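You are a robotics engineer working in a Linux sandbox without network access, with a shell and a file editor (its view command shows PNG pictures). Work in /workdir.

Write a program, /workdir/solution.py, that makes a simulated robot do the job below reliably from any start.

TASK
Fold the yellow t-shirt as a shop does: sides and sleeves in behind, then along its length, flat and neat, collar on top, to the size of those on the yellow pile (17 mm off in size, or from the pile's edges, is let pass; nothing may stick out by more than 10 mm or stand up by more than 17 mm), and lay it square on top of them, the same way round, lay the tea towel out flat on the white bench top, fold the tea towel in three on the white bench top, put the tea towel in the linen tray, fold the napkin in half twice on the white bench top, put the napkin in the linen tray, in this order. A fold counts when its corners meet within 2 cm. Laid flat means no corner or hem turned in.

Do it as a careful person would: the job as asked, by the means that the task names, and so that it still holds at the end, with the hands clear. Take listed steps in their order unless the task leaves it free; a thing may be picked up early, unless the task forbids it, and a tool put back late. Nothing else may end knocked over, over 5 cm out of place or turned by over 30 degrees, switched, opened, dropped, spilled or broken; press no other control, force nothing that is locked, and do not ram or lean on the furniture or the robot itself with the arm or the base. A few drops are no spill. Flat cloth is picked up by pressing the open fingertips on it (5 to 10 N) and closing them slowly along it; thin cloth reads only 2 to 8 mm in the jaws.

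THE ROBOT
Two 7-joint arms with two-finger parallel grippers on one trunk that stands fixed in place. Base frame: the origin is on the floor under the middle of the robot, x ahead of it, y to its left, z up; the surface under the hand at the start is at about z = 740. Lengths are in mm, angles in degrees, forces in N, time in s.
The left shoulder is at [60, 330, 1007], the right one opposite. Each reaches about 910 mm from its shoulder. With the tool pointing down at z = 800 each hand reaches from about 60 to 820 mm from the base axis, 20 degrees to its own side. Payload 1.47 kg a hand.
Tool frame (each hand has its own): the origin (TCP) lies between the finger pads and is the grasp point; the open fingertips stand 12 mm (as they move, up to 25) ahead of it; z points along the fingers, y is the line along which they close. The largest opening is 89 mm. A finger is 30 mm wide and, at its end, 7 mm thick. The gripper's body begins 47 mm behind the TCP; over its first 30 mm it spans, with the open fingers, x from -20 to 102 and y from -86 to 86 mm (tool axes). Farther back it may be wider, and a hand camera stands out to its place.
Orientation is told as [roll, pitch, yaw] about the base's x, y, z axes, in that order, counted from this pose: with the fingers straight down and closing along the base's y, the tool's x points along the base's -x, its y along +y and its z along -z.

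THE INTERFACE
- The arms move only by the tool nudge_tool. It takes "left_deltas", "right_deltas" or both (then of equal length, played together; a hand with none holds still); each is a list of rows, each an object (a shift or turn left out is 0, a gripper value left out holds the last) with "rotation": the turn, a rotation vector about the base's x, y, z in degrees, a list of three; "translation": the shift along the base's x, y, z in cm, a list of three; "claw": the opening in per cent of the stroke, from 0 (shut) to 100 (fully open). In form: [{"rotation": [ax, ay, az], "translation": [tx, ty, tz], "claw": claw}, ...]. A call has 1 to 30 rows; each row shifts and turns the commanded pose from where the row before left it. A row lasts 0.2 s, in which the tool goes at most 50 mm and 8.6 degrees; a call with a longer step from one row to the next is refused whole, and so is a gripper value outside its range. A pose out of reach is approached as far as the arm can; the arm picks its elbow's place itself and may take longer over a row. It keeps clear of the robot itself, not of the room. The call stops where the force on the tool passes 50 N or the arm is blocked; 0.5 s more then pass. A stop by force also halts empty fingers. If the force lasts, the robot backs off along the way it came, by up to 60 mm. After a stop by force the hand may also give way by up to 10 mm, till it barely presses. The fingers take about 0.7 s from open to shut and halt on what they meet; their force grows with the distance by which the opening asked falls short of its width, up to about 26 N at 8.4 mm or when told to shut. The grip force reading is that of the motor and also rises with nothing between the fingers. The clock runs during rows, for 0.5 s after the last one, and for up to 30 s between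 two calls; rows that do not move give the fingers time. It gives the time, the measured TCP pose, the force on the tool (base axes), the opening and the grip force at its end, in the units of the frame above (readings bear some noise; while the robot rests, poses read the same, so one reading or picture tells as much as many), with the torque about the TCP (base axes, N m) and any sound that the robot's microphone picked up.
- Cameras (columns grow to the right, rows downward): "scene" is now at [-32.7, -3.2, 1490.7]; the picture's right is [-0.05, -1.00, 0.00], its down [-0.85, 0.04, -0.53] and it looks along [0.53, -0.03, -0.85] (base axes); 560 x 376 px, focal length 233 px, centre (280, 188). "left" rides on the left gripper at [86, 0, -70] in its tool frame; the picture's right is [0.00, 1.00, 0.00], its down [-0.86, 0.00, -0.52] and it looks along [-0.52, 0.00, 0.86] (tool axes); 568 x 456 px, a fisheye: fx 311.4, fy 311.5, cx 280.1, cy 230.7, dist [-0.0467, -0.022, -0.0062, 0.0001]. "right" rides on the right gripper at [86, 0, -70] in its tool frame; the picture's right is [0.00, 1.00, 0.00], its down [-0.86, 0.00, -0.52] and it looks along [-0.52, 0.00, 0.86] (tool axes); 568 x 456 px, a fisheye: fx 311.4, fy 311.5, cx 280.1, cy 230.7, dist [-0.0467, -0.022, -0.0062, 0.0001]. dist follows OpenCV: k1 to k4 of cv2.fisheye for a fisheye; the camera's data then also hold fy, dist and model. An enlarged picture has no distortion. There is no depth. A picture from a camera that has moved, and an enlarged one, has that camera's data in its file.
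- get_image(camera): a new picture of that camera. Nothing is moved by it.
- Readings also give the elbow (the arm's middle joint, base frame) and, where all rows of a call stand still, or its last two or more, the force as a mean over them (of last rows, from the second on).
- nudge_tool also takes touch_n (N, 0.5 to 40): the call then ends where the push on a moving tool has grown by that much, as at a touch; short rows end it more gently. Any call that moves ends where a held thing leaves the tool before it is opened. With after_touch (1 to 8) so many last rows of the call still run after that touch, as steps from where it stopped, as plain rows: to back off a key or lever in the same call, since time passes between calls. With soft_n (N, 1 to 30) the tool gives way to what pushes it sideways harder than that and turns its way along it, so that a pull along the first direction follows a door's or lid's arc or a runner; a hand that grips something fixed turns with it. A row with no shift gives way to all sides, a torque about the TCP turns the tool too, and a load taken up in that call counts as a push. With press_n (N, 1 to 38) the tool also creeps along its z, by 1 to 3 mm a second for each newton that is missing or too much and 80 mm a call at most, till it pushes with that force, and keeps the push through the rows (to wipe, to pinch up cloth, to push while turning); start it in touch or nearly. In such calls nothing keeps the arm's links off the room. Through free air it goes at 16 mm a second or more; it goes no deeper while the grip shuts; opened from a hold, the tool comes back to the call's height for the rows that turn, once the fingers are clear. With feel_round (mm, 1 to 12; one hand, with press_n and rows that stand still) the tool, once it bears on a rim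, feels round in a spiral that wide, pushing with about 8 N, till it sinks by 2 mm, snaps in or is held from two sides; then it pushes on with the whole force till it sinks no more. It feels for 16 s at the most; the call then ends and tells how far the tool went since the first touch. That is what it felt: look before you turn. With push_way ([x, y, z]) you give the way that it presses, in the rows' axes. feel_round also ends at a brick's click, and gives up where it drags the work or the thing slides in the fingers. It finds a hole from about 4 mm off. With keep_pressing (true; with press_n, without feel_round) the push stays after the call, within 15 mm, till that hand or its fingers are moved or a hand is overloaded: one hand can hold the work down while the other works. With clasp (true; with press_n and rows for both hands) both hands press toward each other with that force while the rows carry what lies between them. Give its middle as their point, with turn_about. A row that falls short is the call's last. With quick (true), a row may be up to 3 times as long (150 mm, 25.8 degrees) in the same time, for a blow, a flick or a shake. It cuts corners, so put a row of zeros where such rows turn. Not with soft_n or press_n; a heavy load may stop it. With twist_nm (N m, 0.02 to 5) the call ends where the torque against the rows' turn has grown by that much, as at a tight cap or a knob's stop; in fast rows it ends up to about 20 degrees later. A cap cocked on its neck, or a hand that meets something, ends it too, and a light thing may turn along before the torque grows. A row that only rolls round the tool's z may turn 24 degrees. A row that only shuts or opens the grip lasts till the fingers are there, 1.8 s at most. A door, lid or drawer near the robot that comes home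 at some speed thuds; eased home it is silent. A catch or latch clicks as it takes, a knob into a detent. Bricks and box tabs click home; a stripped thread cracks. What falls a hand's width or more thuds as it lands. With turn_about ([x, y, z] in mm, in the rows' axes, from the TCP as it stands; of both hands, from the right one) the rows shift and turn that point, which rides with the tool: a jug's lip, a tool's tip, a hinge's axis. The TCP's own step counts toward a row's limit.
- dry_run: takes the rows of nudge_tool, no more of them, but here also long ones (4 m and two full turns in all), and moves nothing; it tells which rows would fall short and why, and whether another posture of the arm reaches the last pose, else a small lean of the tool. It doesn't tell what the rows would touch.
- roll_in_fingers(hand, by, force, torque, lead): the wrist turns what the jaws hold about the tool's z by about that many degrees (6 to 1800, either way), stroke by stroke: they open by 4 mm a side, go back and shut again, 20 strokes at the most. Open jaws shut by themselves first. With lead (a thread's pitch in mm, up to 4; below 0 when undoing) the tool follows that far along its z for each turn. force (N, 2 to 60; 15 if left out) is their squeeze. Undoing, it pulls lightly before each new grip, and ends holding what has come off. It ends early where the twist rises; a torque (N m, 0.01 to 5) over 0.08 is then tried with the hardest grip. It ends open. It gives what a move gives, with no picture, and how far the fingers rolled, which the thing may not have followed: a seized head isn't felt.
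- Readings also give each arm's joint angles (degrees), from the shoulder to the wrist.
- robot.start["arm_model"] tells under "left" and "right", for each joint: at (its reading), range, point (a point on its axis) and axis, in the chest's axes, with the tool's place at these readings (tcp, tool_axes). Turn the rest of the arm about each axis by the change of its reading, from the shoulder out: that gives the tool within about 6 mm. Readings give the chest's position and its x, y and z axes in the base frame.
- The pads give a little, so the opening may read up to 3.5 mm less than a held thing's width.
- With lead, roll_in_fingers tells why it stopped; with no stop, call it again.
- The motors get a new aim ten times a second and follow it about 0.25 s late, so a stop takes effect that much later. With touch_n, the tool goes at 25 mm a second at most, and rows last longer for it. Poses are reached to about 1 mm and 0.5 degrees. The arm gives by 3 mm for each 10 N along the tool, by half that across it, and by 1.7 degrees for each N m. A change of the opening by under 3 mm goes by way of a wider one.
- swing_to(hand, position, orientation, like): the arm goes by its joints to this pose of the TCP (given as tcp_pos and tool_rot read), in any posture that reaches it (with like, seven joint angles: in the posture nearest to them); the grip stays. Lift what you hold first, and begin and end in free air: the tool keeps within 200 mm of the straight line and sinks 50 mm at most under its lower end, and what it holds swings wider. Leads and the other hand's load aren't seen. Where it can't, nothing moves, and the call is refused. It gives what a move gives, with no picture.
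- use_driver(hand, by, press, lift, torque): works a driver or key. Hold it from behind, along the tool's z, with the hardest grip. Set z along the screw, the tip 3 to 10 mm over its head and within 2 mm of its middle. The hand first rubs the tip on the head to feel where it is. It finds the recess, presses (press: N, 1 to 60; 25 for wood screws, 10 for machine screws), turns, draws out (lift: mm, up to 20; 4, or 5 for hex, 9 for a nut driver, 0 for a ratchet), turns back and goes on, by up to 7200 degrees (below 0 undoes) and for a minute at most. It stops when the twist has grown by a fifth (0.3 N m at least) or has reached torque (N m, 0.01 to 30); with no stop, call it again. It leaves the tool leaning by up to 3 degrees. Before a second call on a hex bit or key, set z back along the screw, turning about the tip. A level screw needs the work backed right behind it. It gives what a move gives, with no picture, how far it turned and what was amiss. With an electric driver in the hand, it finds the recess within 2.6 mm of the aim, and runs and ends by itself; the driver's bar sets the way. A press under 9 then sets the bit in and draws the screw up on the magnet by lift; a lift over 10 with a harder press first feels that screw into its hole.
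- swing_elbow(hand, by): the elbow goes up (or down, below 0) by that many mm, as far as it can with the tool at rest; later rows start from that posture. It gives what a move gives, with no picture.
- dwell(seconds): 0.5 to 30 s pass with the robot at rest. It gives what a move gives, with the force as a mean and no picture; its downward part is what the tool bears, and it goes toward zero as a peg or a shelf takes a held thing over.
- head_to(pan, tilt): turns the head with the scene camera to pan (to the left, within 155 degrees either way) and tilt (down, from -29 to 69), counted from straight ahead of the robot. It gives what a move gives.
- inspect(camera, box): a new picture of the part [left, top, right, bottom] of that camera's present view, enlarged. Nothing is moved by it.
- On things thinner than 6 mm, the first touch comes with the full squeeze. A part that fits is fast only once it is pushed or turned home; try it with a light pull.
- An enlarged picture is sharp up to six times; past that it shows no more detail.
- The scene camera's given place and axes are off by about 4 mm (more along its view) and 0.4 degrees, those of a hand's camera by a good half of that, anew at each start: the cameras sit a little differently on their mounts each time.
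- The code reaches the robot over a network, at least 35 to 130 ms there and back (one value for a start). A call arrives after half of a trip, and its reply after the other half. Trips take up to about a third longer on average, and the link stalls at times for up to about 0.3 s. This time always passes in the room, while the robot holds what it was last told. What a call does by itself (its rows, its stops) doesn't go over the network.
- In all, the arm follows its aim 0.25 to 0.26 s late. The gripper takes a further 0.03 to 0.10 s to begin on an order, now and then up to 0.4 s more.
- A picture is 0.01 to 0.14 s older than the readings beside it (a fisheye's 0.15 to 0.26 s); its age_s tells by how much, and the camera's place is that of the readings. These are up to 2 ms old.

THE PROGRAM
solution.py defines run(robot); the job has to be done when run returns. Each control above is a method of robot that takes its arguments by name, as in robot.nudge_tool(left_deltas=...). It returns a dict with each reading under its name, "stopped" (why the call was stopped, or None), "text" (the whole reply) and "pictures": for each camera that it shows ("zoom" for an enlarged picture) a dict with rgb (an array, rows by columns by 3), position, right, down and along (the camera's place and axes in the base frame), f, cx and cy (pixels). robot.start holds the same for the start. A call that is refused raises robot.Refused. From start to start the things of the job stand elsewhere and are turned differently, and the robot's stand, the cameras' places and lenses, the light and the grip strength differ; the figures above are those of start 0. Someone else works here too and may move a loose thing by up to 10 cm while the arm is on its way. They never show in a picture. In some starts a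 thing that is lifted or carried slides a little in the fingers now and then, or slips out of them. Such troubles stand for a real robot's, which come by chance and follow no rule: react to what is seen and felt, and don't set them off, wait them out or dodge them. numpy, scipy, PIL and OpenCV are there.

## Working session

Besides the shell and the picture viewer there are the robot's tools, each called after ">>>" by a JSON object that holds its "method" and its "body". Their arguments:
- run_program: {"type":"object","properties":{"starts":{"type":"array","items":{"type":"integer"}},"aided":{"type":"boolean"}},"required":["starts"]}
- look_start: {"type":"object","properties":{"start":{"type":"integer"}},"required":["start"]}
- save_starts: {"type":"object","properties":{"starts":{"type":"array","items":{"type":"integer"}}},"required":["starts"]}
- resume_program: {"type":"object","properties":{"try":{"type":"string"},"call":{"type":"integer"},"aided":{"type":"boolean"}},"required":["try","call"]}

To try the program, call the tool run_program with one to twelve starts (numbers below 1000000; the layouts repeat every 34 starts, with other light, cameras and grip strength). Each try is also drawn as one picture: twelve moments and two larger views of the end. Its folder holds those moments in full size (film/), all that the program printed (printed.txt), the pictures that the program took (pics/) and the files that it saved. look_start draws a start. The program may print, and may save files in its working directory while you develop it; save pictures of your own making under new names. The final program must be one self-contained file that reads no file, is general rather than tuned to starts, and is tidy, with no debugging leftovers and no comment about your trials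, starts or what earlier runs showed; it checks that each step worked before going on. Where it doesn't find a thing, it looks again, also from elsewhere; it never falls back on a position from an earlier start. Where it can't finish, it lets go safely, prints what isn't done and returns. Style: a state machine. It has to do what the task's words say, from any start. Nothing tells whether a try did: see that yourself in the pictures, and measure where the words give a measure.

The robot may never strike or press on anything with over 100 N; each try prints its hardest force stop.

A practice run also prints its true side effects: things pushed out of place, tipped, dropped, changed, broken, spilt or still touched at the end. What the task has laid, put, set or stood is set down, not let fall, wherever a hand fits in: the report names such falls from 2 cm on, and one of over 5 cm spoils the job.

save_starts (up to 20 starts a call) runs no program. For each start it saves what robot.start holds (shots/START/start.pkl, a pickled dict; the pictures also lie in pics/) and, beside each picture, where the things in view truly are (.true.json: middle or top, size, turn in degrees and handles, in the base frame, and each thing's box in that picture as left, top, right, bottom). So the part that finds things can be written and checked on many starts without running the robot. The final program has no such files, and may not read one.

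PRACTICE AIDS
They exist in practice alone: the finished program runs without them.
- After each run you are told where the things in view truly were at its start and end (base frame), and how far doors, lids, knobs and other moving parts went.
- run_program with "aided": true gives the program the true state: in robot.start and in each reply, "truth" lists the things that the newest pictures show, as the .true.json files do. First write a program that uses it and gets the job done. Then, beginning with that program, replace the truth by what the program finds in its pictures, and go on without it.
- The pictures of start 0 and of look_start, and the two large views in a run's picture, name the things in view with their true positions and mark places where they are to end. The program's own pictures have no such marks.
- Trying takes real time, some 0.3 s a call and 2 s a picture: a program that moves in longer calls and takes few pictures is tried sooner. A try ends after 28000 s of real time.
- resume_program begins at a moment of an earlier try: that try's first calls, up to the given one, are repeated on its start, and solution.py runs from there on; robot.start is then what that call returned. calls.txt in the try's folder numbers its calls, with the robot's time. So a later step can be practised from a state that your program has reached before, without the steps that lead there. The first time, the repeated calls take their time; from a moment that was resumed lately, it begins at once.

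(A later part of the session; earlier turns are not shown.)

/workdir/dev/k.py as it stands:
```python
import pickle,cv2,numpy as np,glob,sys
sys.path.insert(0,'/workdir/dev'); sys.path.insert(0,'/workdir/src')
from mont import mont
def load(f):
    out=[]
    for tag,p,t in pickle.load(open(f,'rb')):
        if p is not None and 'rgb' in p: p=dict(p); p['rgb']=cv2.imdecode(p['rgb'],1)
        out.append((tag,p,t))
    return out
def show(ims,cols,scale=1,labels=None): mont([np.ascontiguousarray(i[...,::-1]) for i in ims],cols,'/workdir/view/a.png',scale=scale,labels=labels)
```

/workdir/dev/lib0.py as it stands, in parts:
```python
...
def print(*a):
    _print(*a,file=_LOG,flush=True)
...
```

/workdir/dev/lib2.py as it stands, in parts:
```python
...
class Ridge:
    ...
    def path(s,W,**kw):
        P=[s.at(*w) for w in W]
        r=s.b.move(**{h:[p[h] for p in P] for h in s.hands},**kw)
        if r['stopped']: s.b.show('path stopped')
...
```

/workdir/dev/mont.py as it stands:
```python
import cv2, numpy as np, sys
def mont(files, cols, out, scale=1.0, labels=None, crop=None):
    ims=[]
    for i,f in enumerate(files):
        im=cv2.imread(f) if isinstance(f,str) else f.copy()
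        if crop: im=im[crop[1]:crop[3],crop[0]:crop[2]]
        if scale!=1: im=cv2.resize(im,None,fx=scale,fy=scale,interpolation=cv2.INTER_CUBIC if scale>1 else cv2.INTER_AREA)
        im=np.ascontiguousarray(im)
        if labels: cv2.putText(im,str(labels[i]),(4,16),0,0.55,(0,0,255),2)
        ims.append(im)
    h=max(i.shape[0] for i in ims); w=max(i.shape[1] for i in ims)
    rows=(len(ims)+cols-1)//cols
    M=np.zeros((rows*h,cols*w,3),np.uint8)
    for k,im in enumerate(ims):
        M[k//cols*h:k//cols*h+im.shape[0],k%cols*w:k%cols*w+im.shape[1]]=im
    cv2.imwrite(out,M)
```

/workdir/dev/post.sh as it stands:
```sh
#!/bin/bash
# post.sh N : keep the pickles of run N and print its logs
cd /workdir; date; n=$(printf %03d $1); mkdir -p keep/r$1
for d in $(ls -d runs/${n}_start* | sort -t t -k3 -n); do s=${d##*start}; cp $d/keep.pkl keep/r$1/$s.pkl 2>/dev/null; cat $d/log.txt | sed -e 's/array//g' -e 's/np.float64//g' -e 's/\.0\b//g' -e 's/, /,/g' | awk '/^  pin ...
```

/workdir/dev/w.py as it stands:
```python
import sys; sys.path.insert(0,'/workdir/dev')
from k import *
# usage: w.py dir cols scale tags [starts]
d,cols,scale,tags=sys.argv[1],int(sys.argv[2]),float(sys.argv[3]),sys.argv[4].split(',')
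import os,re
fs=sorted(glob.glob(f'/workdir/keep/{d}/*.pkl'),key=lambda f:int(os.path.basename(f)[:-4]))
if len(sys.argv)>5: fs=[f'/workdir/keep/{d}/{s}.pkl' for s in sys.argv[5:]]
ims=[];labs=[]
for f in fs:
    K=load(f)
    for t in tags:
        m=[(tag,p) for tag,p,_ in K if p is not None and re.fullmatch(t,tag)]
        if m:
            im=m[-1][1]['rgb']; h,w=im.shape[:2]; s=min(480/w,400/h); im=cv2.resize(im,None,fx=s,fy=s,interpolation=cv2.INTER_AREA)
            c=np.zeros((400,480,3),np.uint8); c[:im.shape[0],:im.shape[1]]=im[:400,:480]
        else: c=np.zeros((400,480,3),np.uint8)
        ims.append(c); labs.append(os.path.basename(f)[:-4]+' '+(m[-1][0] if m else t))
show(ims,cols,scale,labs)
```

>>> {"method": "run_program", "body": {"starts": [0,2,3,5,8,10,11,12,15,17,26,29], "aided": true}}

```text
start 0: the program ran to its end; ended at 238 s after 115 calls; force stops 0; side effects: the physics blew up; ew napkin is still touched; picture: runs/025_start0/film.png
truly, at the start (base frame, mm): yellow t-shirt middle [456.0, 120.0, 742.0], its own corners (two of the hem, then the upper outer ends) [[225.0, 287.0, 742.0], [225.0, -46.0, 742.0], [571.0, -132.0, 743.0], [571.0, 372.0, 743.0]], the middle of its top edge [659.0, 120.0, 742.0], 100% lying open; tea towel middle [357.0, 483.0, 758.0], its own corners [[300.0, 550.0, 741.0], [388.0, 618.0, 752.0], [407.0, 367.0, 741.0], [280.0, 355.0, 741.0]], 28% lying open; white bench top top [565.0, 120.0, 740.0], turned 90.0 degrees; tray top [602.0, 702.0, 745.0], turned -95.0 degrees; napkin middle [387.0, -344.0, 740.0], its own corners [[219.0, -254.0, 740.0], [298.0, -513.0, 740.0], [555.0, -432.0, 740.0], [478.0, -177.0, 740.0]], 100% lying open; linen tray middle [602.0, 702.0,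 755.0], turned -95.0 degrees; folded yellow t-shirt middle [632.0, -317.0, 771.0], turned -88.0 degrees; folded yellow t-shirt middle [637.0, -310.0, 750.0], turned -91.0 degrees

start 2: the program ran to its end; ended at 350 s after 168 calls; force stops 0; side effects: none; picture: runs/025_start2/film.png
truly, at the start (base frame, mm): yellow t-shirt middle [456.0, 70.0, 742.0], its own corners (two of the hem, then the upper outer ends) [[224.0, 237.0, 742.0], [225.0, -96.0, 742.0], [571.0, -182.0, 743.0], [571.0, 323.0, 743.0]], the middle of its top edge [659.0, 70.0, 742.0], 100% lying open; tea towel middle [357.0, 433.0, 758.0], its own corners [[300.0, 500.0, 741.0], [387.0, 568.0, 752.0], [407.0, 317.0, 741.0], [280.0, 305.0, 741.0]], 28% lying open; white bench top top [565.0, 70.0, 740.0], turned 90.0 degrees; tray top [704.0, 574.0, 745.0], turned -97.0 degrees; napkin middle [363.0, -372.0, 740.0], its own corners [[196.0, -280.0, 740.0], [271.0, -539.0, 740.0], [530.0, -464.0, 740.0], [455.0, -205.0, 740.0]], 100% lying open; linen tray middle [704.0, 574.0, 755.0], turned -97.0 degrees; folded yellow t-shirt middle [754.0, -271.0, 771.0], turned -101.0 degrees; folded yellow t-shirt middle [761.0, -266.0, 750.0], turned -104.0 degrees
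truly, at the end (base frame, mm): yellow t-shirt middle [845.0, -633.0, 771.0], its own corners (two of the hem, then the upper outer ends) [[763.0, -590.0, 742.0], [758.0, -655.0, 742.0], [852.0, -650.0, 741.0], [838.0, -591.0, 741.0]], the middle of its top edge [906.0, -626.0, 744.0], 18% lying open; tea towel middle [710.0, 579.0, 752.0], its own corners [[647.0, 434.0, 748.0], [634.0, 723.0, 746.0], [802.0, 718.0, 746.0], [761.0, 446.0, 746.0]], 37% lying open; white bench top top [565.0, 70.0, 740.0], turned 90.0 degrees; tray top [704.0, 574.0, 745.0], turned -97.0 degrees; napkin middle [692.0, 592.0, 758.0], its own corners [[711.0, 535.0, 758.0], [720.0, 541.0, 752.0], [728.0, 534.0, 768.0], [729.0, 546.0, 754.0]], 11% lying open; linen tray middle [704.0, 574.0, 755.0], turned -97.0 degrees; folded yellow t-shirt middle [754.0, -271.0, 771.0], turned -101.0 degrees

start 3: the program ran to its end; ended at 348 s after 165 calls; force stops 0; side effects: none; picture: runs/025_start3/film.png
truly, at the start (base frame, mm): yellow t-shirt middle [456.0, 20.0, 742.0], its own corners (two of the hem, then the upper outer ends) [[224.0, 187.0, 742.0], [225.0, -146.0, 742.0], [571.0, -232.0, 743.0], [571.0, 273.0, 743.0]], the middle of its top edge [659.0, 20.0, 742.0], 100% lying open; tea towel middle [357.0, 383.0, 758.0], its own corners [[300.0, 450.0, 741.0], [387.0, 518.0, 752.0], [407.0, 267.0, 741.0], [280.0, 255.0, 741.0]], 28% lying open; white bench top top [565.0, 20.0, 740.0], turned 90.0 degrees; tray top [746.0, 478.0, 745.0], turned 84.0 degrees; napkin middle [367.0, -411.0, 740.0], its own corners [[239.0, -269.0, 740.0], [226.0, -539.0, 740.0], [495.0, -552.0, 740.0], [509.0, -283.0, 740.0]], 100% lying open; folded yellow t-shirt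 middle [645.0, -354.0, 771.0], turned -90.0 degrees; folded yellow t-shirt middle [651.0, -348.0, 750.0], turned -93.0 degrees
truly, at the end (base frame, mm): yellow t-shirt middle [832.0, -623.0, 772.0], its own corners (two of the hem, then the upper outer ends) [[769.0, -569.0, 742.0], [763.0, -617.0, 741.0], [808.0, -650.0, 742.0], [834.0, -542.0, 741.0]], the middle of its top edge [861.0, -584.0, 769.0], 16% lying open; tea towel middle [757.0, 516.0, 754.0], its own corners [[751.0, 353.0, 753.0], [699.0, 628.0, 746.0], [803.0, 660.0, 774.0], [824.0, 404.0, 757.0]], 32% lying open; white bench top top [565.0, 20.0, 740.0], turned 90.0 degrees; tray top [746.0, 478.0, 745.0], turned 84.0 degrees; napkin middle [721.0, 466.0, 754.0], its own corners [[792.0, 498.0, 761.0], [793.0, 496.0, 750.0], [783.0, 496.0, 755.0], [774.0, 496.0, 751.0]], 16% lying open; linen tray middle [746.0, 478.0, 755.0], turned 84.0 degrees; folded yellow t-shirt middle [645.0, -354.0, 771.0], turned -90.0 degrees; folded yellow t-shirt middle [651.0, -348.0, 750.0], turned -93.0 degrees

start 5: the program ran to its end; ended at 296 s after 133 calls; force stops 0; side effects: none; picture: runs/025_start5/film.png
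truly, at the start (base frame, mm): yellow t-shirt middle [456.0, 20.0, 742.0], its own corners (two of the hem, then the upper outer ends) [[224.0, 187.0, 742.0], [225.0, -146.0, 742.0], [571.0, -232.0, 743.0], [571.0, 273.0, 743.0]], the middle of its top edge [659.0, 20.0, 742.0], 100% lying open; tea towel middle [357.0, 383.0, 758.0], its own corners [[300.0, 450.0, 741.0], [387.0, 518.0, 752.0], [407.0, 267.0, 741.0], [280.0, 255.0, 741.0]], 28% lying open; white bench top top [565.0, 20.0, 740.0], turned 90.0 degrees; tray top [640.0, 499.0, 745.0], turned 96.0 degrees; napkin middle [375.0, -413.0, 740.0], its own corners [[243.0, -275.0, 740.0], [238.0, -545.0, 740.0], [508.0, -550.0, 740.0], [513.0, -280.0, 740.0]], 100% lying open; linen tray middle [640.0, 499.0, 755.0], turned 96.0 degrees; folded yellow t-shirt middle [794.0, -233.0, 771.0], turned -95.0 degrees
truly, at the end (base frame, mm): yellow t-shirt middle [845.0, -632.0, 772.0], its own corners (two of the hem, then the upper outer ends) [[782.0, -585.0, 742.0], [774.0, -629.0, 741.0], [815.0, -650.0, 741.0], [815.0, -529.0, 741.0]], the middle of its top edge [896.0, -704.0, 746.0], 19% lying open; tea towel middle [639.0, 433.0, 755.0], its own corners [[705.0, 226.0, 748.0], [641.0, 326.0, 777.0], [672.0, 622.0, 746.0], [744.0, 378.0, 746.0]], 48% lying open; white bench top top [565.0, 20.0, 740.0], turned 90.0 degrees; tray top [640.0, 499.0, 745.0], turned 96.0 degrees; napkin middle [406.0, -20.0, 741.0], its own corners [[281.0, 35.0, 740.0], [293.0, -65.0, 740.0], [537.0, -73.0, 740.0], [530.0, 23.0, 740.0]], 36% lying open; linen tray middle [640.0, 499.0, 755.0], turned 96.0 degrees

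start 8: the program ran to its end; ended at 301 s after 139 calls; force stops 0; side effects: none; picture: runs/025_start8/film.png
truly, at the start (base frame, mm): yellow t-shirt middle [456.0, 20.0, 742.0], its own corners (two of the hem, then the upper outer ends) [[225.0, 187.0, 742.0], [225.0, -146.0, 742.0], [571.0, -232.0, 743.0], [571.0, 272.0, 743.0]], the middle of its top edge [659.0, 20.0, 742.0], 100% lying open; tea towel middle [357.0, 383.0, 758.0], its own corners [[300.0, 450.0, 741.0], [388.0, 518.0, 752.0], [407.0, 267.0, 741.0], [280.0, 255.0, 741.0]], 28% lying open; white bench top top [565.0, 20.0, 740.0], turned 90.0 degrees; tray top [697.0, 553.0, 745.0], turned 104.0 degrees; napkin middle [368.0, -408.0, 740.0], its own corners [[250.0, -258.0, 740.0], [218.0, -526.0, 740.0], [486.0, -558.0, 740.0], [518.0, -290.0, 740.0]], 100% lying open; folded yellow t-shirt middle [650.0, -355.0, 771.0], turned -87.0 degrees; folded yellow t-shirt middle [656.0, -348.0, 750.0], turned -89.0 degrees
truly, at the end (base frame, mm): yellow t-shirt middle [843.0, -619.0, 774.0], its own corners (two of the hem, then the upper outer ends) [[770.0, -564.0, 742.0], [782.0, -603.0, 741.0], [807.0, -630.0, 741.0], [844.0, -560.0, 741.0]], the middle of its top edge [913.0, -609.0, 753.0], 16% lying open; tea towel middle [699.0, 559.0, 752.0], its own corners [[636.0, 401.0, 749.0], [599.0, 608.0, 746.0], [732.0, 665.0, 746.0], [803.0, 441.0, 749.0]], 38% lying open; white bench top top [565.0, 20.0, 740.0], turned 90.0 degrees; tray top [697.0, 553.0, 745.0], turned 104.0 degrees; napkin middle [405.0, -21.0, 740.0], its own corners [[281.0, 29.0, 740.0], [284.0, -54.0, 740.0], [530.0, -64.0, 740.0], [521.0, 10.0, 740.0]], 30% lying open; folded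 yellow t-shirt middle [650.0, -355.0, 771.0], turned -87.0 degrees; linen tray middle [697.0, 553.0, 755.0], turned 104.0 degrees; folded yellow t-shirt middle [656.0, -348.0, 750.0], turned -89.0 degrees

start 10: the program ran to its end; ended at 283 s after 133 calls; force stops 0; side effects: none; picture: runs/025_start10/film.png
truly, at the start (base frame, mm): yellow t-shirt middle [456.0, 70.0, 742.0], its own corners (two of the hem, then the upper outer ends) [[224.0, 237.0, 742.0], [225.0, -96.0, 742.0], [571.0, -182.0, 743.0], [571.0, 323.0, 743.0]], the middle of its top edge [659.0, 70.0, 742.0], 100% lying open; tea towel middle [357.0, 433.0, 758.0], its own corners [[300.0, 500.0, 741.0], [387.0, 568.0, 752.0], [407.0, 317.0, 741.0], [280.0, 305.0, 741.0]], 28% lying open; white bench top top [565.0, 70.0, 740.0], turned 90.0 degrees; tray top [679.0, 525.0, 745.0], turned -21.0 degrees; napkin middle [334.0, -362.0, 740.0], its own corners [[187.0, -241.0, 740.0], [213.0, -509.0, 740.0], [482.0, -483.0, 740.0], [455.0, -214.0, 740.0]], 100% lying open; linen tray middle [679.0, 525.0, 755.0], turned -21.0 degrees
truly, at the end (base frame, mm): yellow t-shirt middle [834.0, -622.0, 775.0], its own corners (two of the hem, then the upper outer ends) [[765.0, -572.0, 742.0], [768.0, -617.0, 741.0], [813.0, -662.0, 741.0], [834.0, -564.0, 741.0]], the middle of its top edge [871.0, -590.0, 766.0], 15% lying open; tea towel middle [693.0, 522.0, 752.0], its own corners [[577.0, 634.0, 749.0], [834.0, 515.0, 746.0], [786.0, 408.0, 748.0], [542.0, 516.0, 766.0]], 34% lying open; white bench top top [565.0, 70.0, 740.0], turned 90.0 degrees; tray top [679.0, 525.0, 745.0], turned -21.0 degrees; napkin middle [404.0, -31.0, 740.0], its own corners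 [[270.0, 15.0, 740.0], [289.0, -86.0, 740.0], [531.0, -66.0, 740.0], [513.0, 18.0, 740.0]], 33% lying open; linen tray middle [679.0, 525.0, 755.0], turned -21.0 degrees; folded yellow t-shirt middle [709.0, -313.0, 771.0], turned -80.0 degrees; folded yellow t-shirt middle [713.0, -306.0, 750.0], turned -82.0 degrees

start 11: the program ran to its end; ended at 322 s after 154 calls; force stops 0; side effects: none; picture: runs/025_start11/film.png
truly, at the start (base frame, mm): yellow t-shirt middle [456.0, -30.0, 742.0], its own corners (two of the hem, then the upper outer ends) [[225.0, 137.0, 742.0], [225.0, -196.0, 742.0], [571.0, -282.0, 743.0], [571.0, 222.0, 743.0]], the middle of its top edge [659.0, -30.0, 742.0], 100% lying open; tea towel middle [357.0, 333.0, 758.0], its own corners [[300.0, 400.0, 741.0], [388.0, 468.0, 752.0], [407.0, 217.0, 741.0], [280.0, 205.0, 741.0]], 28% lying open; white bench top top [565.0, -30.0, 740.0], turned 90.0 degrees; tray top [565.0, 643.0, 745.0], turned -8.0 degrees; napkin middle [386.0, -473.0, 740.0], its own corners [[256.0, -333.0, 740.0], [246.0, -603.0, 740.0], [516.0, -613.0, 740.0], [526.0, -343.0, 740.0]], 100% lying open
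truly, at the end (base frame, mm): yellow t-shirt middle [836.0, -634.0, 768.0], its own corners (two of the hem, then the upper outer ends) [[785.0, -569.0, 742.0], [780.0, -619.0, 741.0], [810.0, -646.0, 741.0], [818.0, -523.0, 741.0]], the middle of its top edge [892.0, -712.0, 741.0], 20% lying open; tea towel middle [525.0, 651.0, 756.0], its own corners [[354.0, 574.0, 741.0], [420.0, 744.0, 746.0], [716.0, 613.0, 746.0], [446.0, 593.0, 753.0]], 41% lying open; white bench top top [565.0, -30.0, 740.0], turned 90.0 degrees; tray top [565.0, 643.0, 745.0], turned -8.0 degrees; napkin middle [544.0, 624.0, 762.0], its own corners [[602.0, 659.0, 779.0], [609.0, 649.0, 773.0], [608.0, 641.0, 772.0], [594.0, 669.0, 787.0]], 15% lying open; linen tray middle [565.0, 643.0, 755.0], turned -8.0 degrees; folded yellow t-shirt middle [692.0, -431.0, 771.0], turned -92.0 degrees; folded yellow t-shirt middle [698.0, -425.0, 750.0], turned -95.0 degrees

start 12: the program ran to its end; ended at 286 s after 133 calls; force stops 0; side effects: none; picture: runs/025_start12/film.png
truly, at the start (base frame, mm): yellow t-shirt middle [456.0, 70.0, 742.0], its own corners (two of the hem, then the upper outer ends) [[224.0, 237.0, 742.0], [225.0, -96.0, 742.0], [571.0, -182.0, 743.0], [571.0, 323.0, 743.0]], the middle of its top edge [659.0, 70.0, 742.0], 100% lying open; tea towel middle [357.0, 433.0, 758.0], its own corners [[300.0, 500.0, 741.0], [387.0, 568.0, 752.0], [407.0, 317.0, 741.0], [280.0, 305.0, 741.0]], 28% lying open; white bench top top [565.0, 70.0, 740.0], turned 90.0 degrees; tray top [727.0, 635.0, 745.0], turned -5.0 degrees; napkin middle [365.0, -383.0, 740.0], its own corners [[220.0, -259.0, 740.0], [241.0, -528.0, 740.0], [510.0,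 -507.0, 740.0], [489.0, -238.0, 740.0]], 100% lying open; folded yellow t-shirt middle [730.0, -322.0, 771.0], turned -56.0 degrees; linen tray middle [727.0, 635.0, 755.0], turned -5.0 degrees; folded yellow t-shirt middle [731.0, -314.0, 750.0], turned -59.0 degrees
truly, at the end (base frame, mm): yellow t-shirt middle [845.0, -634.0, 767.0], its own corners (two of the hem, then the upper outer ends) [[774.0, -586.0, 742.0], [777.0, -636.0, 741.0], [806.0, -634.0, 741.0], [821.0, -522.0, 741.0]], the middle of its top edge [903.0, -710.0, 742.0], 21% lying open; tea towel middle [745.0, 614.0, 755.0], its own corners [[588.0, 551.0, 746.0], [816.0, 620.0, 746.0], [847.0, 540.0, 762.0], [626.0, 553.0, 753.0]], 33% lying open; white bench top top [565.0, 70.0, 740.0], turned 90.0 degrees; tray top [727.0, 635.0, 745.0], turned -5.0 degrees; napkin middle [402.0, -24.0, 740.0], its own corners [[275.0, 35.0, 740.0], [283.0, -62.0, 740.0], [530.0, -76.0, 740.0], [522.0, 16.0, 740.0]], 35% lying open; linen tray middle [727.0, 635.0, 755.0], turned -5.0 degrees; folded yellow t-shirt middle [730.0, -322.0, 771.0], turned -56.0 degrees; folded yellow t-shirt middle [731.0, -314.0, 750.0], turned -59.0 degrees

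start 15: the program ran to its end; ended at 286 s after 128 calls; force stops 0; side effects: none; picture: runs/025_start15/film.png
truly, at the start (base frame, mm): yellow t-shirt middle [456.0, 20.0, 742.0], its own corners (two of the hem, then the upper outer ends) [[225.0, 187.0, 742.0], [225.0, -146.0, 742.0], [571.0, -232.0, 743.0], [571.0, 272.0, 743.0]], the middle of its top edge [659.0, 20.0, 742.0], 100% lying open; tea towel middle [357.0, 383.0, 758.0], its own corners [[300.0, 450.0, 741.0], [388.0, 518.0, 752.0], [407.0, 267.0, 741.0], [280.0, 255.0, 741.0]], 28% lying open; white bench top top [565.0, 20.0, 740.0], turned 90.0 degrees; tray top [649.0, 594.0, 745.0], turned -178.0 degrees; napkin middle [399.0, -421.0, 740.0], its own corners [[250.0, -301.0, 740.0], [279.0, -570.0, 740.0], [548.0, -541.0, 740.0], [519.0, -272.0, 740.0]], 100% lying open; linen tray middle [649.0, 594.0, 755.0], turned -178.0 degrees
truly, at the end (base frame, mm): yellow t-shirt middle [846.0, -628.0, 772.0], its own corners (two of the hem, then the upper outer ends) [[780.0, -577.0, 742.0], [779.0, -628.0, 741.0], [811.0, -642.0, 741.0], [798.0, -542.0, 741.0]], the middle of its top edge [908.0, -700.0, 744.0], 18% lying open; tea towel middle [607.0, 424.0, 754.0], its own corners [[639.0, 195.0, 743.0], [408.0, 371.0, 741.0], [757.0, 587.0, 746.0], [608.0, 536.0, 746.0]], 54% lying open; white bench top top [565.0, 20.0, 740.0], turned 90.0 degrees; tray top [649.0, 594.0, 745.0], turned -178.0 degrees; napkin middle [419.0, -22.0, 740.0], its own corners [[286.0, 19.0, 740.0], [299.0, -65.0, 740.0], [548.0, -80.0, 740.0], [540.0, 34.0, 740.0]], 36% lying open; linen tray middle [649.0, 594.0, 755.0], turned -178.0 degrees; folded yellow t-shirt middle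 [772.0, -306.0, 771.0], turned -62.0 degrees

start 17: the program ran to its end; ended at 283 s after 140 calls; force stops 0; side effects: none; picture: runs/025_start17/film.png
truly, at the start (base frame, mm): yellow t-shirt middle [456.0, 20.0, 742.0], its own corners (two of the hem, then the upper outer ends) [[225.0, 187.0, 742.0], [225.0, -146.0, 742.0], [571.0, -232.0, 743.0], [571.0, 272.0, 743.0]], the middle of its top edge [659.0, 20.0, 742.0], 100% lying open; tea towel middle [357.0, 383.0, 758.0], its own corners [[300.0, 450.0, 741.0], [388.0, 518.0, 752.0], [407.0, 267.0, 741.0], [280.0, 255.0, 741.0]], 28% lying open; white bench top top [565.0, 20.0, 740.0], turned 90.0 degrees; tray top [673.0, 612.0, 745.0], turned -136.0 degrees; napkin middle [384.0, -412.0, 740.0], its own corners [[242.0, -284.0, 740.0], [256.0, -554.0, 740.0], [526.0, -540.0, 740.0], [512.0, -270.0, 740.0]], 100% lying open; linen tray middle [673.0, 612.0, 755.0], turned -136.0 degrees
truly, at the end (base frame, mm): yellow t-shirt middle [843.0, -631.0, 770.0], its own corners (two of the hem, then the upper outer ends) [[765.0, -578.0, 742.0], [753.0, -651.0, 741.0], [826.0, -624.0, 741.0], [833.0, -527.0, 741.0]], the middle of its top edge [903.0, -700.0, 742.0], 21% lying open; tea towel middle [369.0, 142.0, 747.0], its own corners [[190.0, 12.0, 747.0], [226.0, 298.0, 741.0], [537.0, 267.0, 741.0], [477.0, 6.0, 741.0]], 64% lying open; white bench top top [565.0, 20.0, 740.0], turned 90.0 degrees; tray top [673.0, 612.0, 745.0], turned -136.0 degrees; napkin middle [392.0, -83.0, 740.0], its own corners [[260.0, -36.0, 743.0], [278.0, -105.0, 740.0], [518.0, -136.0, 740.0], [485.0, -44.0, 740.0]], 28% lying open; linen tray middle [673.0, 612.0, 755.0],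 turned -136.0 degrees; folded yellow t-shirt middle [755.0, -325.0, 771.0], turned -59.0 degrees; folded yellow t-shirt middle [756.0, -316.0, 750.0], turned -61.0 degrees

start 26: the program ran to its end; ended at 338 s after 160 calls; force stops 0; side effects: none; picture: runs/025_start26/film.png
truly, at the start (base frame, mm): yellow t-shirt middle [506.0, 20.0, 742.0], its own corners (two of the hem, then the upper outer ends) [[274.0, 187.0, 742.0], [275.0, -146.0, 742.0], [621.0, -232.0, 743.0], [621.0, 273.0, 743.0]], the middle of its top edge [709.0, 20.0, 742.0], 100% lying open; tea towel middle [407.0, 383.0, 758.0], its own corners [[350.0, 450.0, 741.0], [437.0, 518.0, 752.0], [457.0, 267.0, 741.0], [330.0, 255.0, 741.0]], 28% lying open; white bench top top [615.0, 20.0, 740.0], turned 90.0 degrees; tray top [775.0, 597.0, 745.0], turned -149.0 degrees; napkin middle [414.0, -415.0, 740.0], its own corners [[288.0, -271.0, 740.0], [271.0, -541.0, 740.0], [540.0, -558.0, 740.0], [558.0, -289.0, 740.0]], 100% lying open
truly, at the end (base frame, mm): yellow t-shirt middle [843.0, -631.0, 769.0], its own corners (two of the hem, then the upper outer ends) [[759.0, -596.0, 742.0], [748.0, -665.0, 742.0], [813.0, -625.0, 741.0], [811.0, -547.0, 741.0]], the middle of its top edge [900.0, -706.0, 742.0], 20% lying open; tea towel middle [778.0, 595.0, 754.0], its own corners [[664.0, 446.0, 771.0], [763.0, 584.0, 746.0], [912.0, 617.0, 746.0], [648.0, 571.0, 746.0]], 33% lying open; white bench top top [615.0, 20.0, 740.0], turned 90.0 degrees; tray top [775.0, 597.0, 745.0], turned -149.0 degrees; napkin middle [747.0, 615.0, 767.0], its own corners [[823.0, 620.0, 774.0], [798.0, 580.0, 765.0], [824.0, 596.0, 773.0], [815.0, 616.0, 772.0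]], 16% lying open; linen tray middle [775.0, 597.0, 755.0], turned -149.0 degrees; folded yellow t-shirt middle [696.0, -411.0, 771.0], turned -75.0 degrees; folded yellow t-shirt middle [700.0, -404.0, 750.0], turned -78.0 degrees

start 29: the program ran to its end; ended at 275 s after 133 calls; force stops 0; side effects: none; picture: runs/025_start29/film.png
truly, at the start (base frame, mm): yellow t-shirt middle [456.0, 70.0, 742.0], its own corners (two of the hem, then the upper outer ends) [[225.0, 237.0, 742.0], [225.0, -96.0, 742.0], [571.0, -182.0, 743.0], [571.0, 322.0, 743.0]], the middle of its top edge [659.0, 70.0, 742.0], 100% lying open; tea towel middle [357.0, 433.0, 758.0], its own corners [[300.0, 500.0, 741.0], [388.0, 568.0, 752.0], [407.0, 317.0, 741.0], [280.0, 305.0, 741.0]], 28% lying open; white bench top top [565.0, 70.0, 740.0], turned 90.0 degrees; tray top [774.0, 616.0, 745.0], turned -75.0 degrees; napkin middle [385.0, -369.0, 740.0], its own corners [[231.0, -256.0, 740.0], [272.0, -523.0, 740.0], [539.0, -482.0, 740.0], [498.0, -215.0, 740.0]], 100% lying open; folded yellow t-shirt middle [653.0, -318.0, 771.0], turned -84.0 degrees; folded yellow t-shirt middle [658.0, -311.0, 750.0], turned -87.0 degrees; linen tray middle [774.0, 616.0, 755.0], turned -75.0 degrees
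truly, at the end (base frame, mm): yellow t-shirt middle [848.0, -625.0, 772.0], its own corners (two of the hem, then the upper outer ends) [[753.0, -582.0, 742.0], [761.0, -645.0, 742.0], [820.0, -626.0, 741.0], [855.0, -531.0, 741.0]], the middle of its top edge [894.0, -699.0, 745.0], 20% lying open; tea towel middle [792.0, 630.0, 752.0], its own corners [[795.0, 492.0, 748.0], [658.0, 724.0, 746.0], [818.0, 782.0, 746.0], [867.0, 504.0, 747.0]], 31% lying open; white bench top top [565.0, 70.0, 740.0], turned 90.0 degrees; tray top [774.0, 616.0, 745.0], turned -76.0 degrees; napkin middle [407.0, -33.0, 740.0], its own corners [[270.0, 11.0, 740.0], [284.0, -68.0, 740.0], [536.0, -79.0, 740.0], [517.0, 10.0, 740.0]], 30% lying open; folded yellow t-shirt middle [653.0, -318.0, 771.0], turned -84.0 degrees; folded yellow t-shirt middle [658.0, -311.0, 750.0], turned -87.0 degrees; linen tray middle [774.0, 616.0, 755.0], turned -76.0 degrees
```

```bash
cd /workdir && dev/post.sh 25 | sed -e 's/\[[0-9]*\/[0-9]*\] //' | cut -c1-230; python3 dev/w.py r25 8 0.42 'flat:sz,three:sz,tray1:l,half:sz' 2>&1 | tail -3
```

```text
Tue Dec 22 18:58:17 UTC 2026

L 0  p(r3.7 )
 tray (601,702) 85.0deg 349x209 err [-1,0] -0 p(r1.6 ) p(l4.1 )
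 apex err [30,-10] p(l2.3 )
 flat (585,119) -6.3deg 442x291 [0,6,2,6] sides [294,440,286,440] top 9 1 p(l2.3 r2.3)
 three (444,134) 83.6deg 296x179 DCBA [[-140,87],[151,88],[144,-92],[-143,-91]] top 9 p(l13.1 )
 tray True DCBA [[-175,23],[-10,-7],[120,-41],[-134,-61]] top 66
 slid (405,-48) 2.1deg 230x206
EXC Halted('stopped in row 1: the simulation cannot go on; the commanded pose is now the measured one') ['File "solution.py",line 536,in pinch','File "solution.py",line 484,in pinch','File "solution.py",line 132,in play','File "so

L 2 third_lift=35 end_op=84 end_in=32 seed_at=75 seed_lift=55 crease_in=26 crease_op=76 p(r5.1 )
 tray (709,580) 82.8deg 345x206 err [5,6] -0.2 p(r2.7 ) p(l2.1 )
 apex err [-4,-1] p(l2.5 )
 flat (590,77) -0.2deg 438x289 [0,7,9,10] sides [289,430,277,437] top 14 1 p(l2.4 r1.9)
 three (442,82) 89.9deg 295x196 DCBA [[-141,117],[147,96],[147,-76],[-132,-95]] top 20 p(l7.3 )
 tray True DCBA [[-152,44],[132,93],[144,-61],[-126,-68]] top 41
 slid (405,-27) -3.8deg 267x268 p(l1.5 r1.8)
 half (407,27) -3.2deg 266x116 [[-134,-54],[-134,-58],[136,-59],[136,-55]] top 5 p(l1.8 ) p(l2.2 )
 quart (344,28) -7.4deg 107x114 SPREAD 14 [[43,-55],[43,-52],[52,-59],[55,-47]] top 30 p(l2.4 )
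 tray True SPREAD 21 [[-44,-7],[-37,-16],[-43,-24],[-31,-24]] top 49

L 3 third_lift=105 third_inset=16 seed_lift=0 quarter_at=35 crease_at=20 crease_in=20 p(r4 )
 tray (747,478) 84.4deg 351x210 err [1,0] 0.4 p(r3.5 ) p(l2.7 )
 apex err [-3,-2] p(l1.9 )
 flat (591,72) 1.5deg 440x293 [3,5,12,7] sides [290,431,279,432] top 15 1 p(l2.7 r2.7)
 three (462,54) 92.0deg 303x144 DCBA [[-152,47],[135,64],[144,-71],[-139,-58]] top 31 p(l3.6 ) p(l6.4 )
 tray True DCBA [[-124,-16],[144,62],[187,-39],[-66,-84]] top 54
 slid (408,-13) -3.1deg 265x261 p(l1.3 r0.1) p(r1.5 )
 half (412,48) 3.4deg 260x101 [[-128,-55],[-130,-49],[135,-44],[127,-38]] top 16 p(l2.1 )
 quart (359,49) 13.2deg 123x104 SPREAD 13 [[64,-51],[62,-45],[58,-53],[55,-42]] top 14 p(l2.5 )
 tray True SPREAD 19 [[24,-43],[22,-44],[21,-34],[20,-25]] top 32

L 5 third_inset=40 end_op=68 end_in=28 seed_at=15 seed_lift=50 crease_in=12 crease_op=50 p(r5.3 )
 tray (641,494) 95.3deg 349x210 err [1,-5] -0.7 p(r3.4 ) p(l9.7 )
 apex err [-3,-2] p(l2.4 )
 flat (591,72) 1.0deg 443x291 [-2,6,12,10] sides [292,435,282,433] top 12 1 p(l2.1 r2.6)
 three (447,69) 90.7deg 296x180 DCBA [[-140,88],[152,88],[145,-90],[-137,-85]] top 12 p(l12.6 )
 tray True DCBA [[-273,-39],[-168,16],[124,-42],[-125,-91]] top 55
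 slid (405,-17) -2.2deg 263x256 p(l0 r0.1) p(l0.2 r0) p(l0 r0)
 half failed

L 8 third_lift=35 third_inset=16 end_in=42 end_op=89 quarter_at=60 crease_at=45 p(r4.2 )
 tray (696,552) 104.2deg 344x207 err [-1,-1] 0.2 p(r2.9 ) p(l4.9 )
 apex err [-6,-1] p(l6.3 )
 flat (589,59) -1.3deg 432x289 [-1,5,14,5] sides [295,412,273,434] top 18 1 p(l2.6 r2.4)
 three (422,65) 85.4deg 288x193 DCBA [[-147,93],[140,104],[133,-109],[-144,-84]] top 35 p(l7 )
 tray True DCBA [[-131,95],[78,80],[101,-62],[-133,-76]] top 47
 slid (403,-21) -5.5deg 255x246 p(l0 r0) p(l0 r0) p(l0 r0)
 half failed

L 10 third_roll=50 end_roll=20 seed_at=40 seed_op=48 quarter_op=56 crease_in=26 crease_op=76 p(r4 )
 tray (678,527) -21.1deg 350x211 err [-1,2] -0.1 p(r2.7 ) p(l3.9 )
 apex err [15,-8] p(l2.3 )
 flat (588,66) -3.0deg 435x291 [1,6,14,5] sides [294,408,274,433] top 17 1 p(l2.5 r2.6)
  SHORT flat ached as far as the arm can: row 2 (row 2: the arm would meet the robot's body; short by 8 mm and 3 degrees) right_tcp_pos: [346.5,-41.8,813.8] right_tool_rot: [-43.8,-0.1,87] right_ft_force: [0.4,0.6,0] ri
  SHORT flat ached as far as the arm can: row 1 (row 1: the arm would meet the robot's body; short by 47 mm and 0 degrees) right_tcp_pos: [345.9,-76.6,841.7] right_tool_rot: [-43.8,-0.1,87.1] right_ft_force: [0.3,-1,-0.5]
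 three (475,74) 69.1deg 296x179 DCBA [[-142,87],[151,86],[145,-92],[-134,-85]] top 12 p(l18.3 )
 tray True DCBA [[-133,64],[150,45],[143,-72],[-123,-59]] top 41
 slid (402,-32) 2.9deg 258x258 p(l0 r0) p(l0.2 r0) p(l0 r0)
 half failed

L 11 third_speed=60 end_in=18 seed_lift=0 quarter_at=55 quarter_op=84 crease_at=20 crease_in=20 crease_op=72 p(r5.1 )
 tray (569,647) -7.7deg 349x210 err [4,4] 0.3 p(r3.6 ) p(l9.5 )
 apex err [-4,-1] p(l2.5 )
 flat (594,77) 0.2deg 439x291 [2,2,11,10] sides [289,432,279,435] top 13 1 p(l2.6 r2.2)
 three (456,78) 90.2deg 295x179 DCBA [[-140,93],[146,90],[145,-88],[-137,-85]] top 12 p(l21.5 )
 tray True DCBA [[-203,-102],[-161,76],[152,-13],[-115,-69]] top 53
 slid (406,-17) -4.1deg 268x268 p(l1.6 r1.4)
 half (410,34) -3.7deg 268x113 [[-135,-54],[-133,-57],[136,-53],[134,-57]] top 8 p(l2 )
 quart (369,36) 0.7deg 121x111 SPREAD 32 [[54,-45],[49,-46],[46,-59],[68,-36]] top 23 p(l4 )
 tray True SPREAD 31 [[31,16],[39,7],[39,-1],[22,25]] top 47

L 12 third_lift=35 third_inset=40 third_op=50 seed_at=70 seed_lift=90 seed_op=56 quarter_at=70 crease_in=34 crease_op=76 p(r5.1 )
 tray (732,633) -4.8deg 345x207 err [5,-2] 0.2 p(r2.8 ) p(l3.2 )
 apex err [-5,0] p(l3.9 )
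 flat (586,59) -1.6deg 432x291 [0,2,15,6] sides [294,407,274,435] top 17 1 p(l2.5 r1.9)
 three (439,65) 86.3deg 294x161 DCBA [[-137,107],[144,58],[154,-63],[-122,-85]] top 27 p(l13.9 )
 tray True DCBA [[-137,-94],[85,-6],[122,-83],[-99,-89]] top 36
 slid (401,-24) -4.9deg 262x255 p(l0.1 r0) p(l0 r0) p(l0 r0)
 half failed

L 15 third_inset=16 third_op=70 end_op=84 seed_lift=60 quarter_at=85 crease_at=80 p(r5.2 )
 tray (647,594) 2.4deg 347x209 err [-2,0] 0.4 p(r1.9 ) p(l4.7 )
 apex err [-6,-1] p(l5 )
 flat (548,412) -7.0deg 235x388 [100,6,-4,2] sides [291,276,88,368] top 278 0.6 p(l3.1 r0.1) p(r0 ) p(r0 )
  SHORT flat of reach,approached as far as the arm can: row 2 (row 2: the arm is stretched; short by 16 mm and 0 degrees) right_tcp_pos: [683.4,135.5,927.6] right_tool_rot: [-22.6,-23,87.4] right_ft_force: [-0.7,0,-0.5
 three failed
 slid (419,-20) -0.8deg 264x263 p(l0 r0) p(l0.1 r0) p(l0.1 r0)
 half failed

L 17 third_lift=22 third_roll=15 end_in=30 seed_at=12 seed_lift=25 quarter_at=67 crease_in=8 crease_op=44 p(r4 )
 tray (672,611) 44.3deg 347x208 err [-1,-1] 0.3 p(r2.7 ) p(l8.8 )
 apex err [-4,0] p(l6.3 )
 flat (586,62) -2.7deg 435x290 [0,5,16,5] sides [292,410,275,433] top 17 1 p(l2.3 r2.4)
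 three (357,73) 87.3deg 291x360 DCBA [[-140,182],[148,181],[149,-182],[-130,-174]] top 12 p(l2.4 )
  STOP carry nudge_tool stopped in row 14 (left hand): the held thing left the tool; the commanded pose is now the measured one p(l4.4 ) p(l3.1 )
 tray False DCBA [[-763,-89],[-538,88],[-340,-153],[-569,-309]] top 41
 slid (394,-82) -5.3deg 248x188 p(l0.1 r0) p(l0 r0) p(l1.4 r0)
 half failed

L 26 third_lift=80 third_inset=50 seed_lift=0 quarter_at=18 crease_at=15 crease_in=15 p(r4.6 )
 tray (773,599) 31.1deg 347x208 err [-2,2] 0.1 p(r1.9 ) p(l4.7 )
 apex err [-4,0] p(l3.5 )
 flat (584,89) -1.5deg 438x289 [-1,6,3,6] sides [292,437,285,436] top 10 1 p(l2.2 r3.6)
 three (439,91) 87.2deg 290x176 DCBA [[-142,84],[146,87],[133,-92],[-116,-90]] top 25 p(l14.5 )
 tray True DCBA [[-172,-74],[-16,-8],[134,-57],[-117,31]] top 36
 slid (446,-21) -2.3deg 260x254 p(l1.6 r0) p(r2 )
 half (444,43) 4.8deg 260x104 [[-131,-40],[-124,-53],[140,-39],[124,-40]] top 20 p(l2.4 )
 quart (404,46) 16.0deg 115x108 SPREAD 37 [[62,-36],[27,-50],[60,-52],[48,-41]] top 20 p(l2.6 )
 tray True SPREAD 47 [[54,-8],[12,-29],[42,-29],[45,-7]] top 47

L 29 third_lift=45 third_speed=200 end_in=20 end_op=64 seed_op=76 quarter_op=60 crease_in=22 crease_op=60 p(r4.3 )
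 tray (777,617) 104.8deg 349x210 err [3,1] -0.2 p(r2.9 ) p(l6.7 )
 apex err [19,5] p(l2.4 )
 flat (591,84) 3.0deg 442x292 [-1,6,10,3] sides [289,441,284,437] top 12 1 p(l2.4 r2.4)
 three (449,75) 92.2deg 297x180 DCBA [[-139,87],[152,88],[151,-91],[-136,-88]] top 13 p(l8.6 )
 tray True DCBA [[-126,14],[134,88],[149,-82],[-132,-58]] top 49
 slid (405,-34) -2.3deg 254x240 p(l0 r0) p(l0 r0) p(l0.2 r0)
 half failed
```

View /workdir/view/a.png

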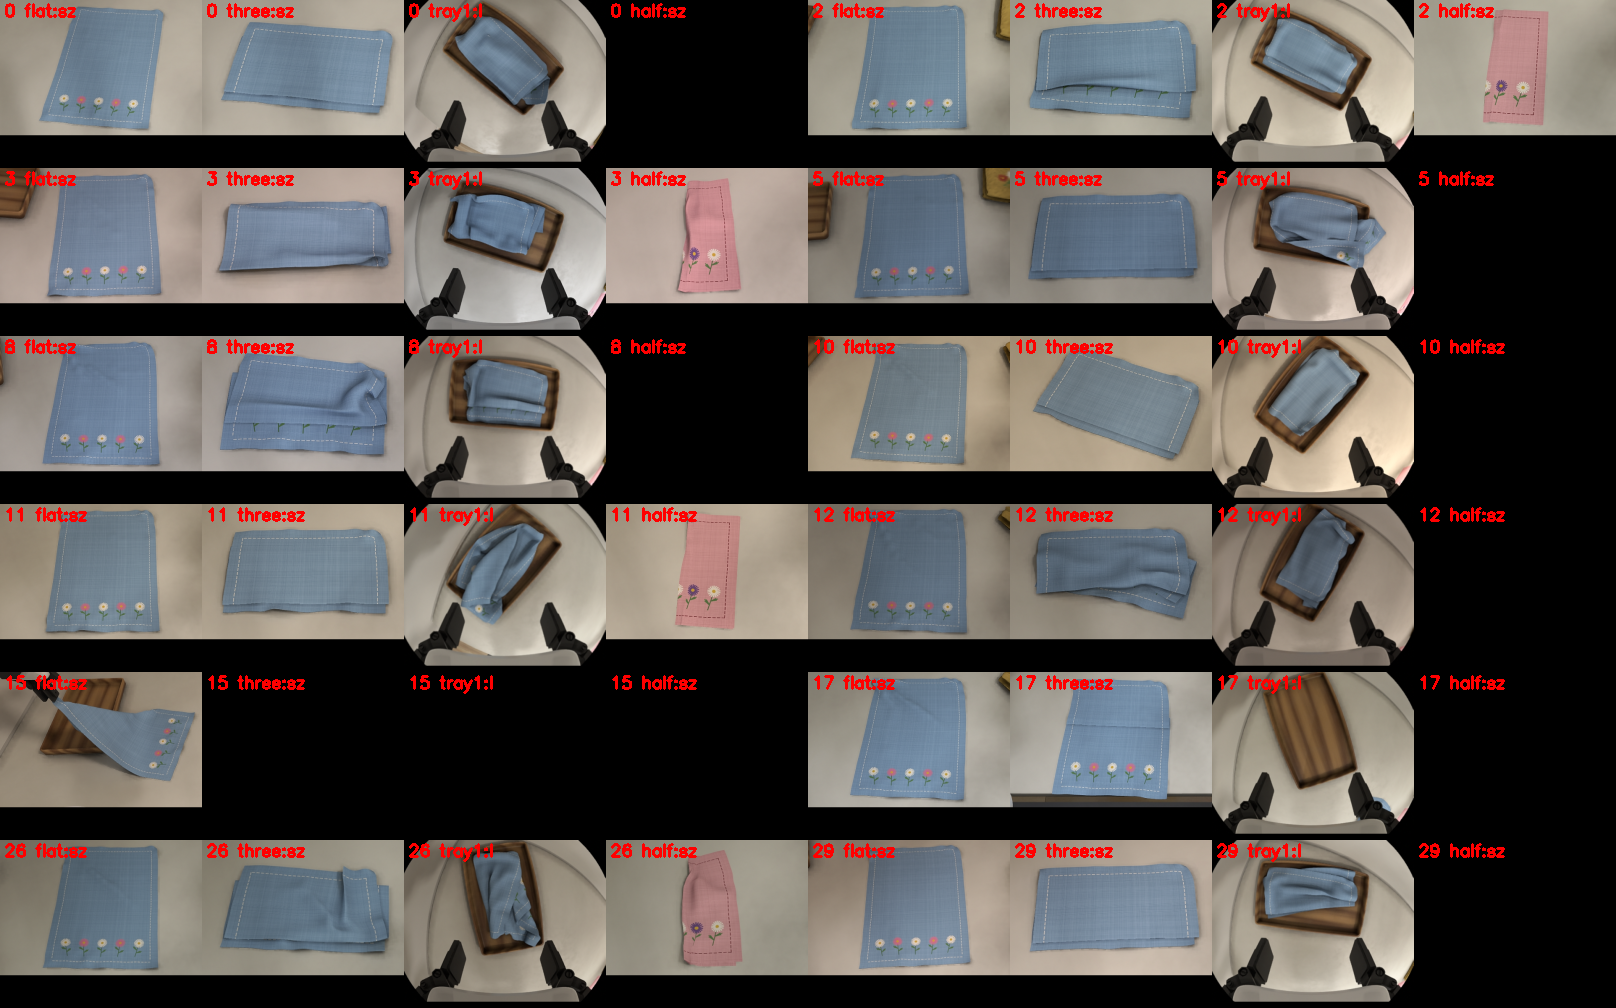

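```bash
cd /workdir && python3 - <<'E'
import sys; sys.path.insert(0,'dev')
from k import *
for s in [0,2,3,5,8,10,11,12,15,26,29]:
    K=load(f'keep/r25/{s}.pkl')
    for tag,p,t in K:
        if tag=='slid:sz': print(s,[np.array(x['own_corners']).astype(int).tolist() for x in t if x['name']=='napkin'])
E
grep -h '# slid' runs/019_start*/log.txt | cut -c1-100; python3 dev/w.py r25 7 0.48 'slid:sz,quart:sz,tray2:l' 2 3 11 26 0 8 29; python3 dev/w.py r25 6 0.55 'slid:sz,quart:sz,tray2:l' 2 3 11 26 0 29
```

```text
0 [[[279, 80, 740], [312, -167, 740], [550, -128, 743], [532, -4, 740]]]
2 [[[279, 116, 740], [261, -153, 740], [531, -171, 740], [548, 99, 740]]]
3 [[[286, 132, 740], [269, -137, 740], [534, -150, 740], [548, 110, 740]]]
5 [[[284, 126, 740], [271, -141, 740], [538, -142, 740], [544, 106, 740]]]
8 [[[291, 126, 740], [272, -141, 740], [524, -152, 740], [549, 82, 740]]]
10 [[[266, 97, 740], [285, -172, 740], [534, -156, 740], [532, 101, 740]]]
11 [[[282, 128, 740], [262, -141, 740], [530, -161, 740], [550, 108, 740]]]
12 [[[286, 124, 740], [261, -142, 740], [530, -153, 740], [547, 89, 740]]]
15 [[[289, 109, 740], [284, -149, 740], [549, -157, 740], [556, 113, 740]]]
26 [[[321, 116, 740], [313, -147, 740], [580, -144, 740], [584, 96, 740]]]
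29 [[[277, 90, 740], [276, -150, 740], [534, -154, 740], [543, 82, 740]]]
 # slid 188 [[299, 113, 740], [296, -155, 740], [551, -143, 740], [560, 49, 740]] top 22 open 0.86
 # slid 196 [[282, 115, 740], [287, -155, 740], [557, -150, 740], [551, 120, 740]] top 0 open 1.0
 # slid 200 [[290, 117, 740], [288, -153, 740], [557, -145, 740], [559, 107, 740]] top 0 open 1.0
 # slid 207 [[281, 117, 740], [287, -153, 740], [556, -146, 740], [550, 123, 740]] top 0 open 1.0
 # slid 204 [[282, 123, 740], [286, -147, 740], [556, -143, 740], [552, 127, 740]] top 0 open 1.0
 # slid 188 [[288, 128, 740], [279, -142, 740], [548, -151, 740], [558, 119, 740]] top 0 open 1.0
 # slid 197 [[271, 100, 740], [299, -166, 740], [566, -139, 740], [539, 130, 740]] top 0 open 1.0
 # slid 185 [[281, 113, 740], [292, -157, 740], [562, -145, 740], [550, 124, 740]] top 0 open 1.0
 # slid 188 [[280, 117, 740], [288, -152, 740], [555, -145, 740], [550, 121, 740]] top 0 open 1.0
 # slid 198 [[282, 121, 740], [287, -149, 740], [555, -145, 740], [551, 124, 740]] top 0 open 1.0
 # slid 194 [[283, 124, 740], [283, -146, 740], [553, -145, 740], [553, 124, 740]] top 0 open 1.0
 # slid 190 [[291, 127, 740], [285, -143, 740], [554, -148, 740], [560, 121, 740]] top 0 open 1.0
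```

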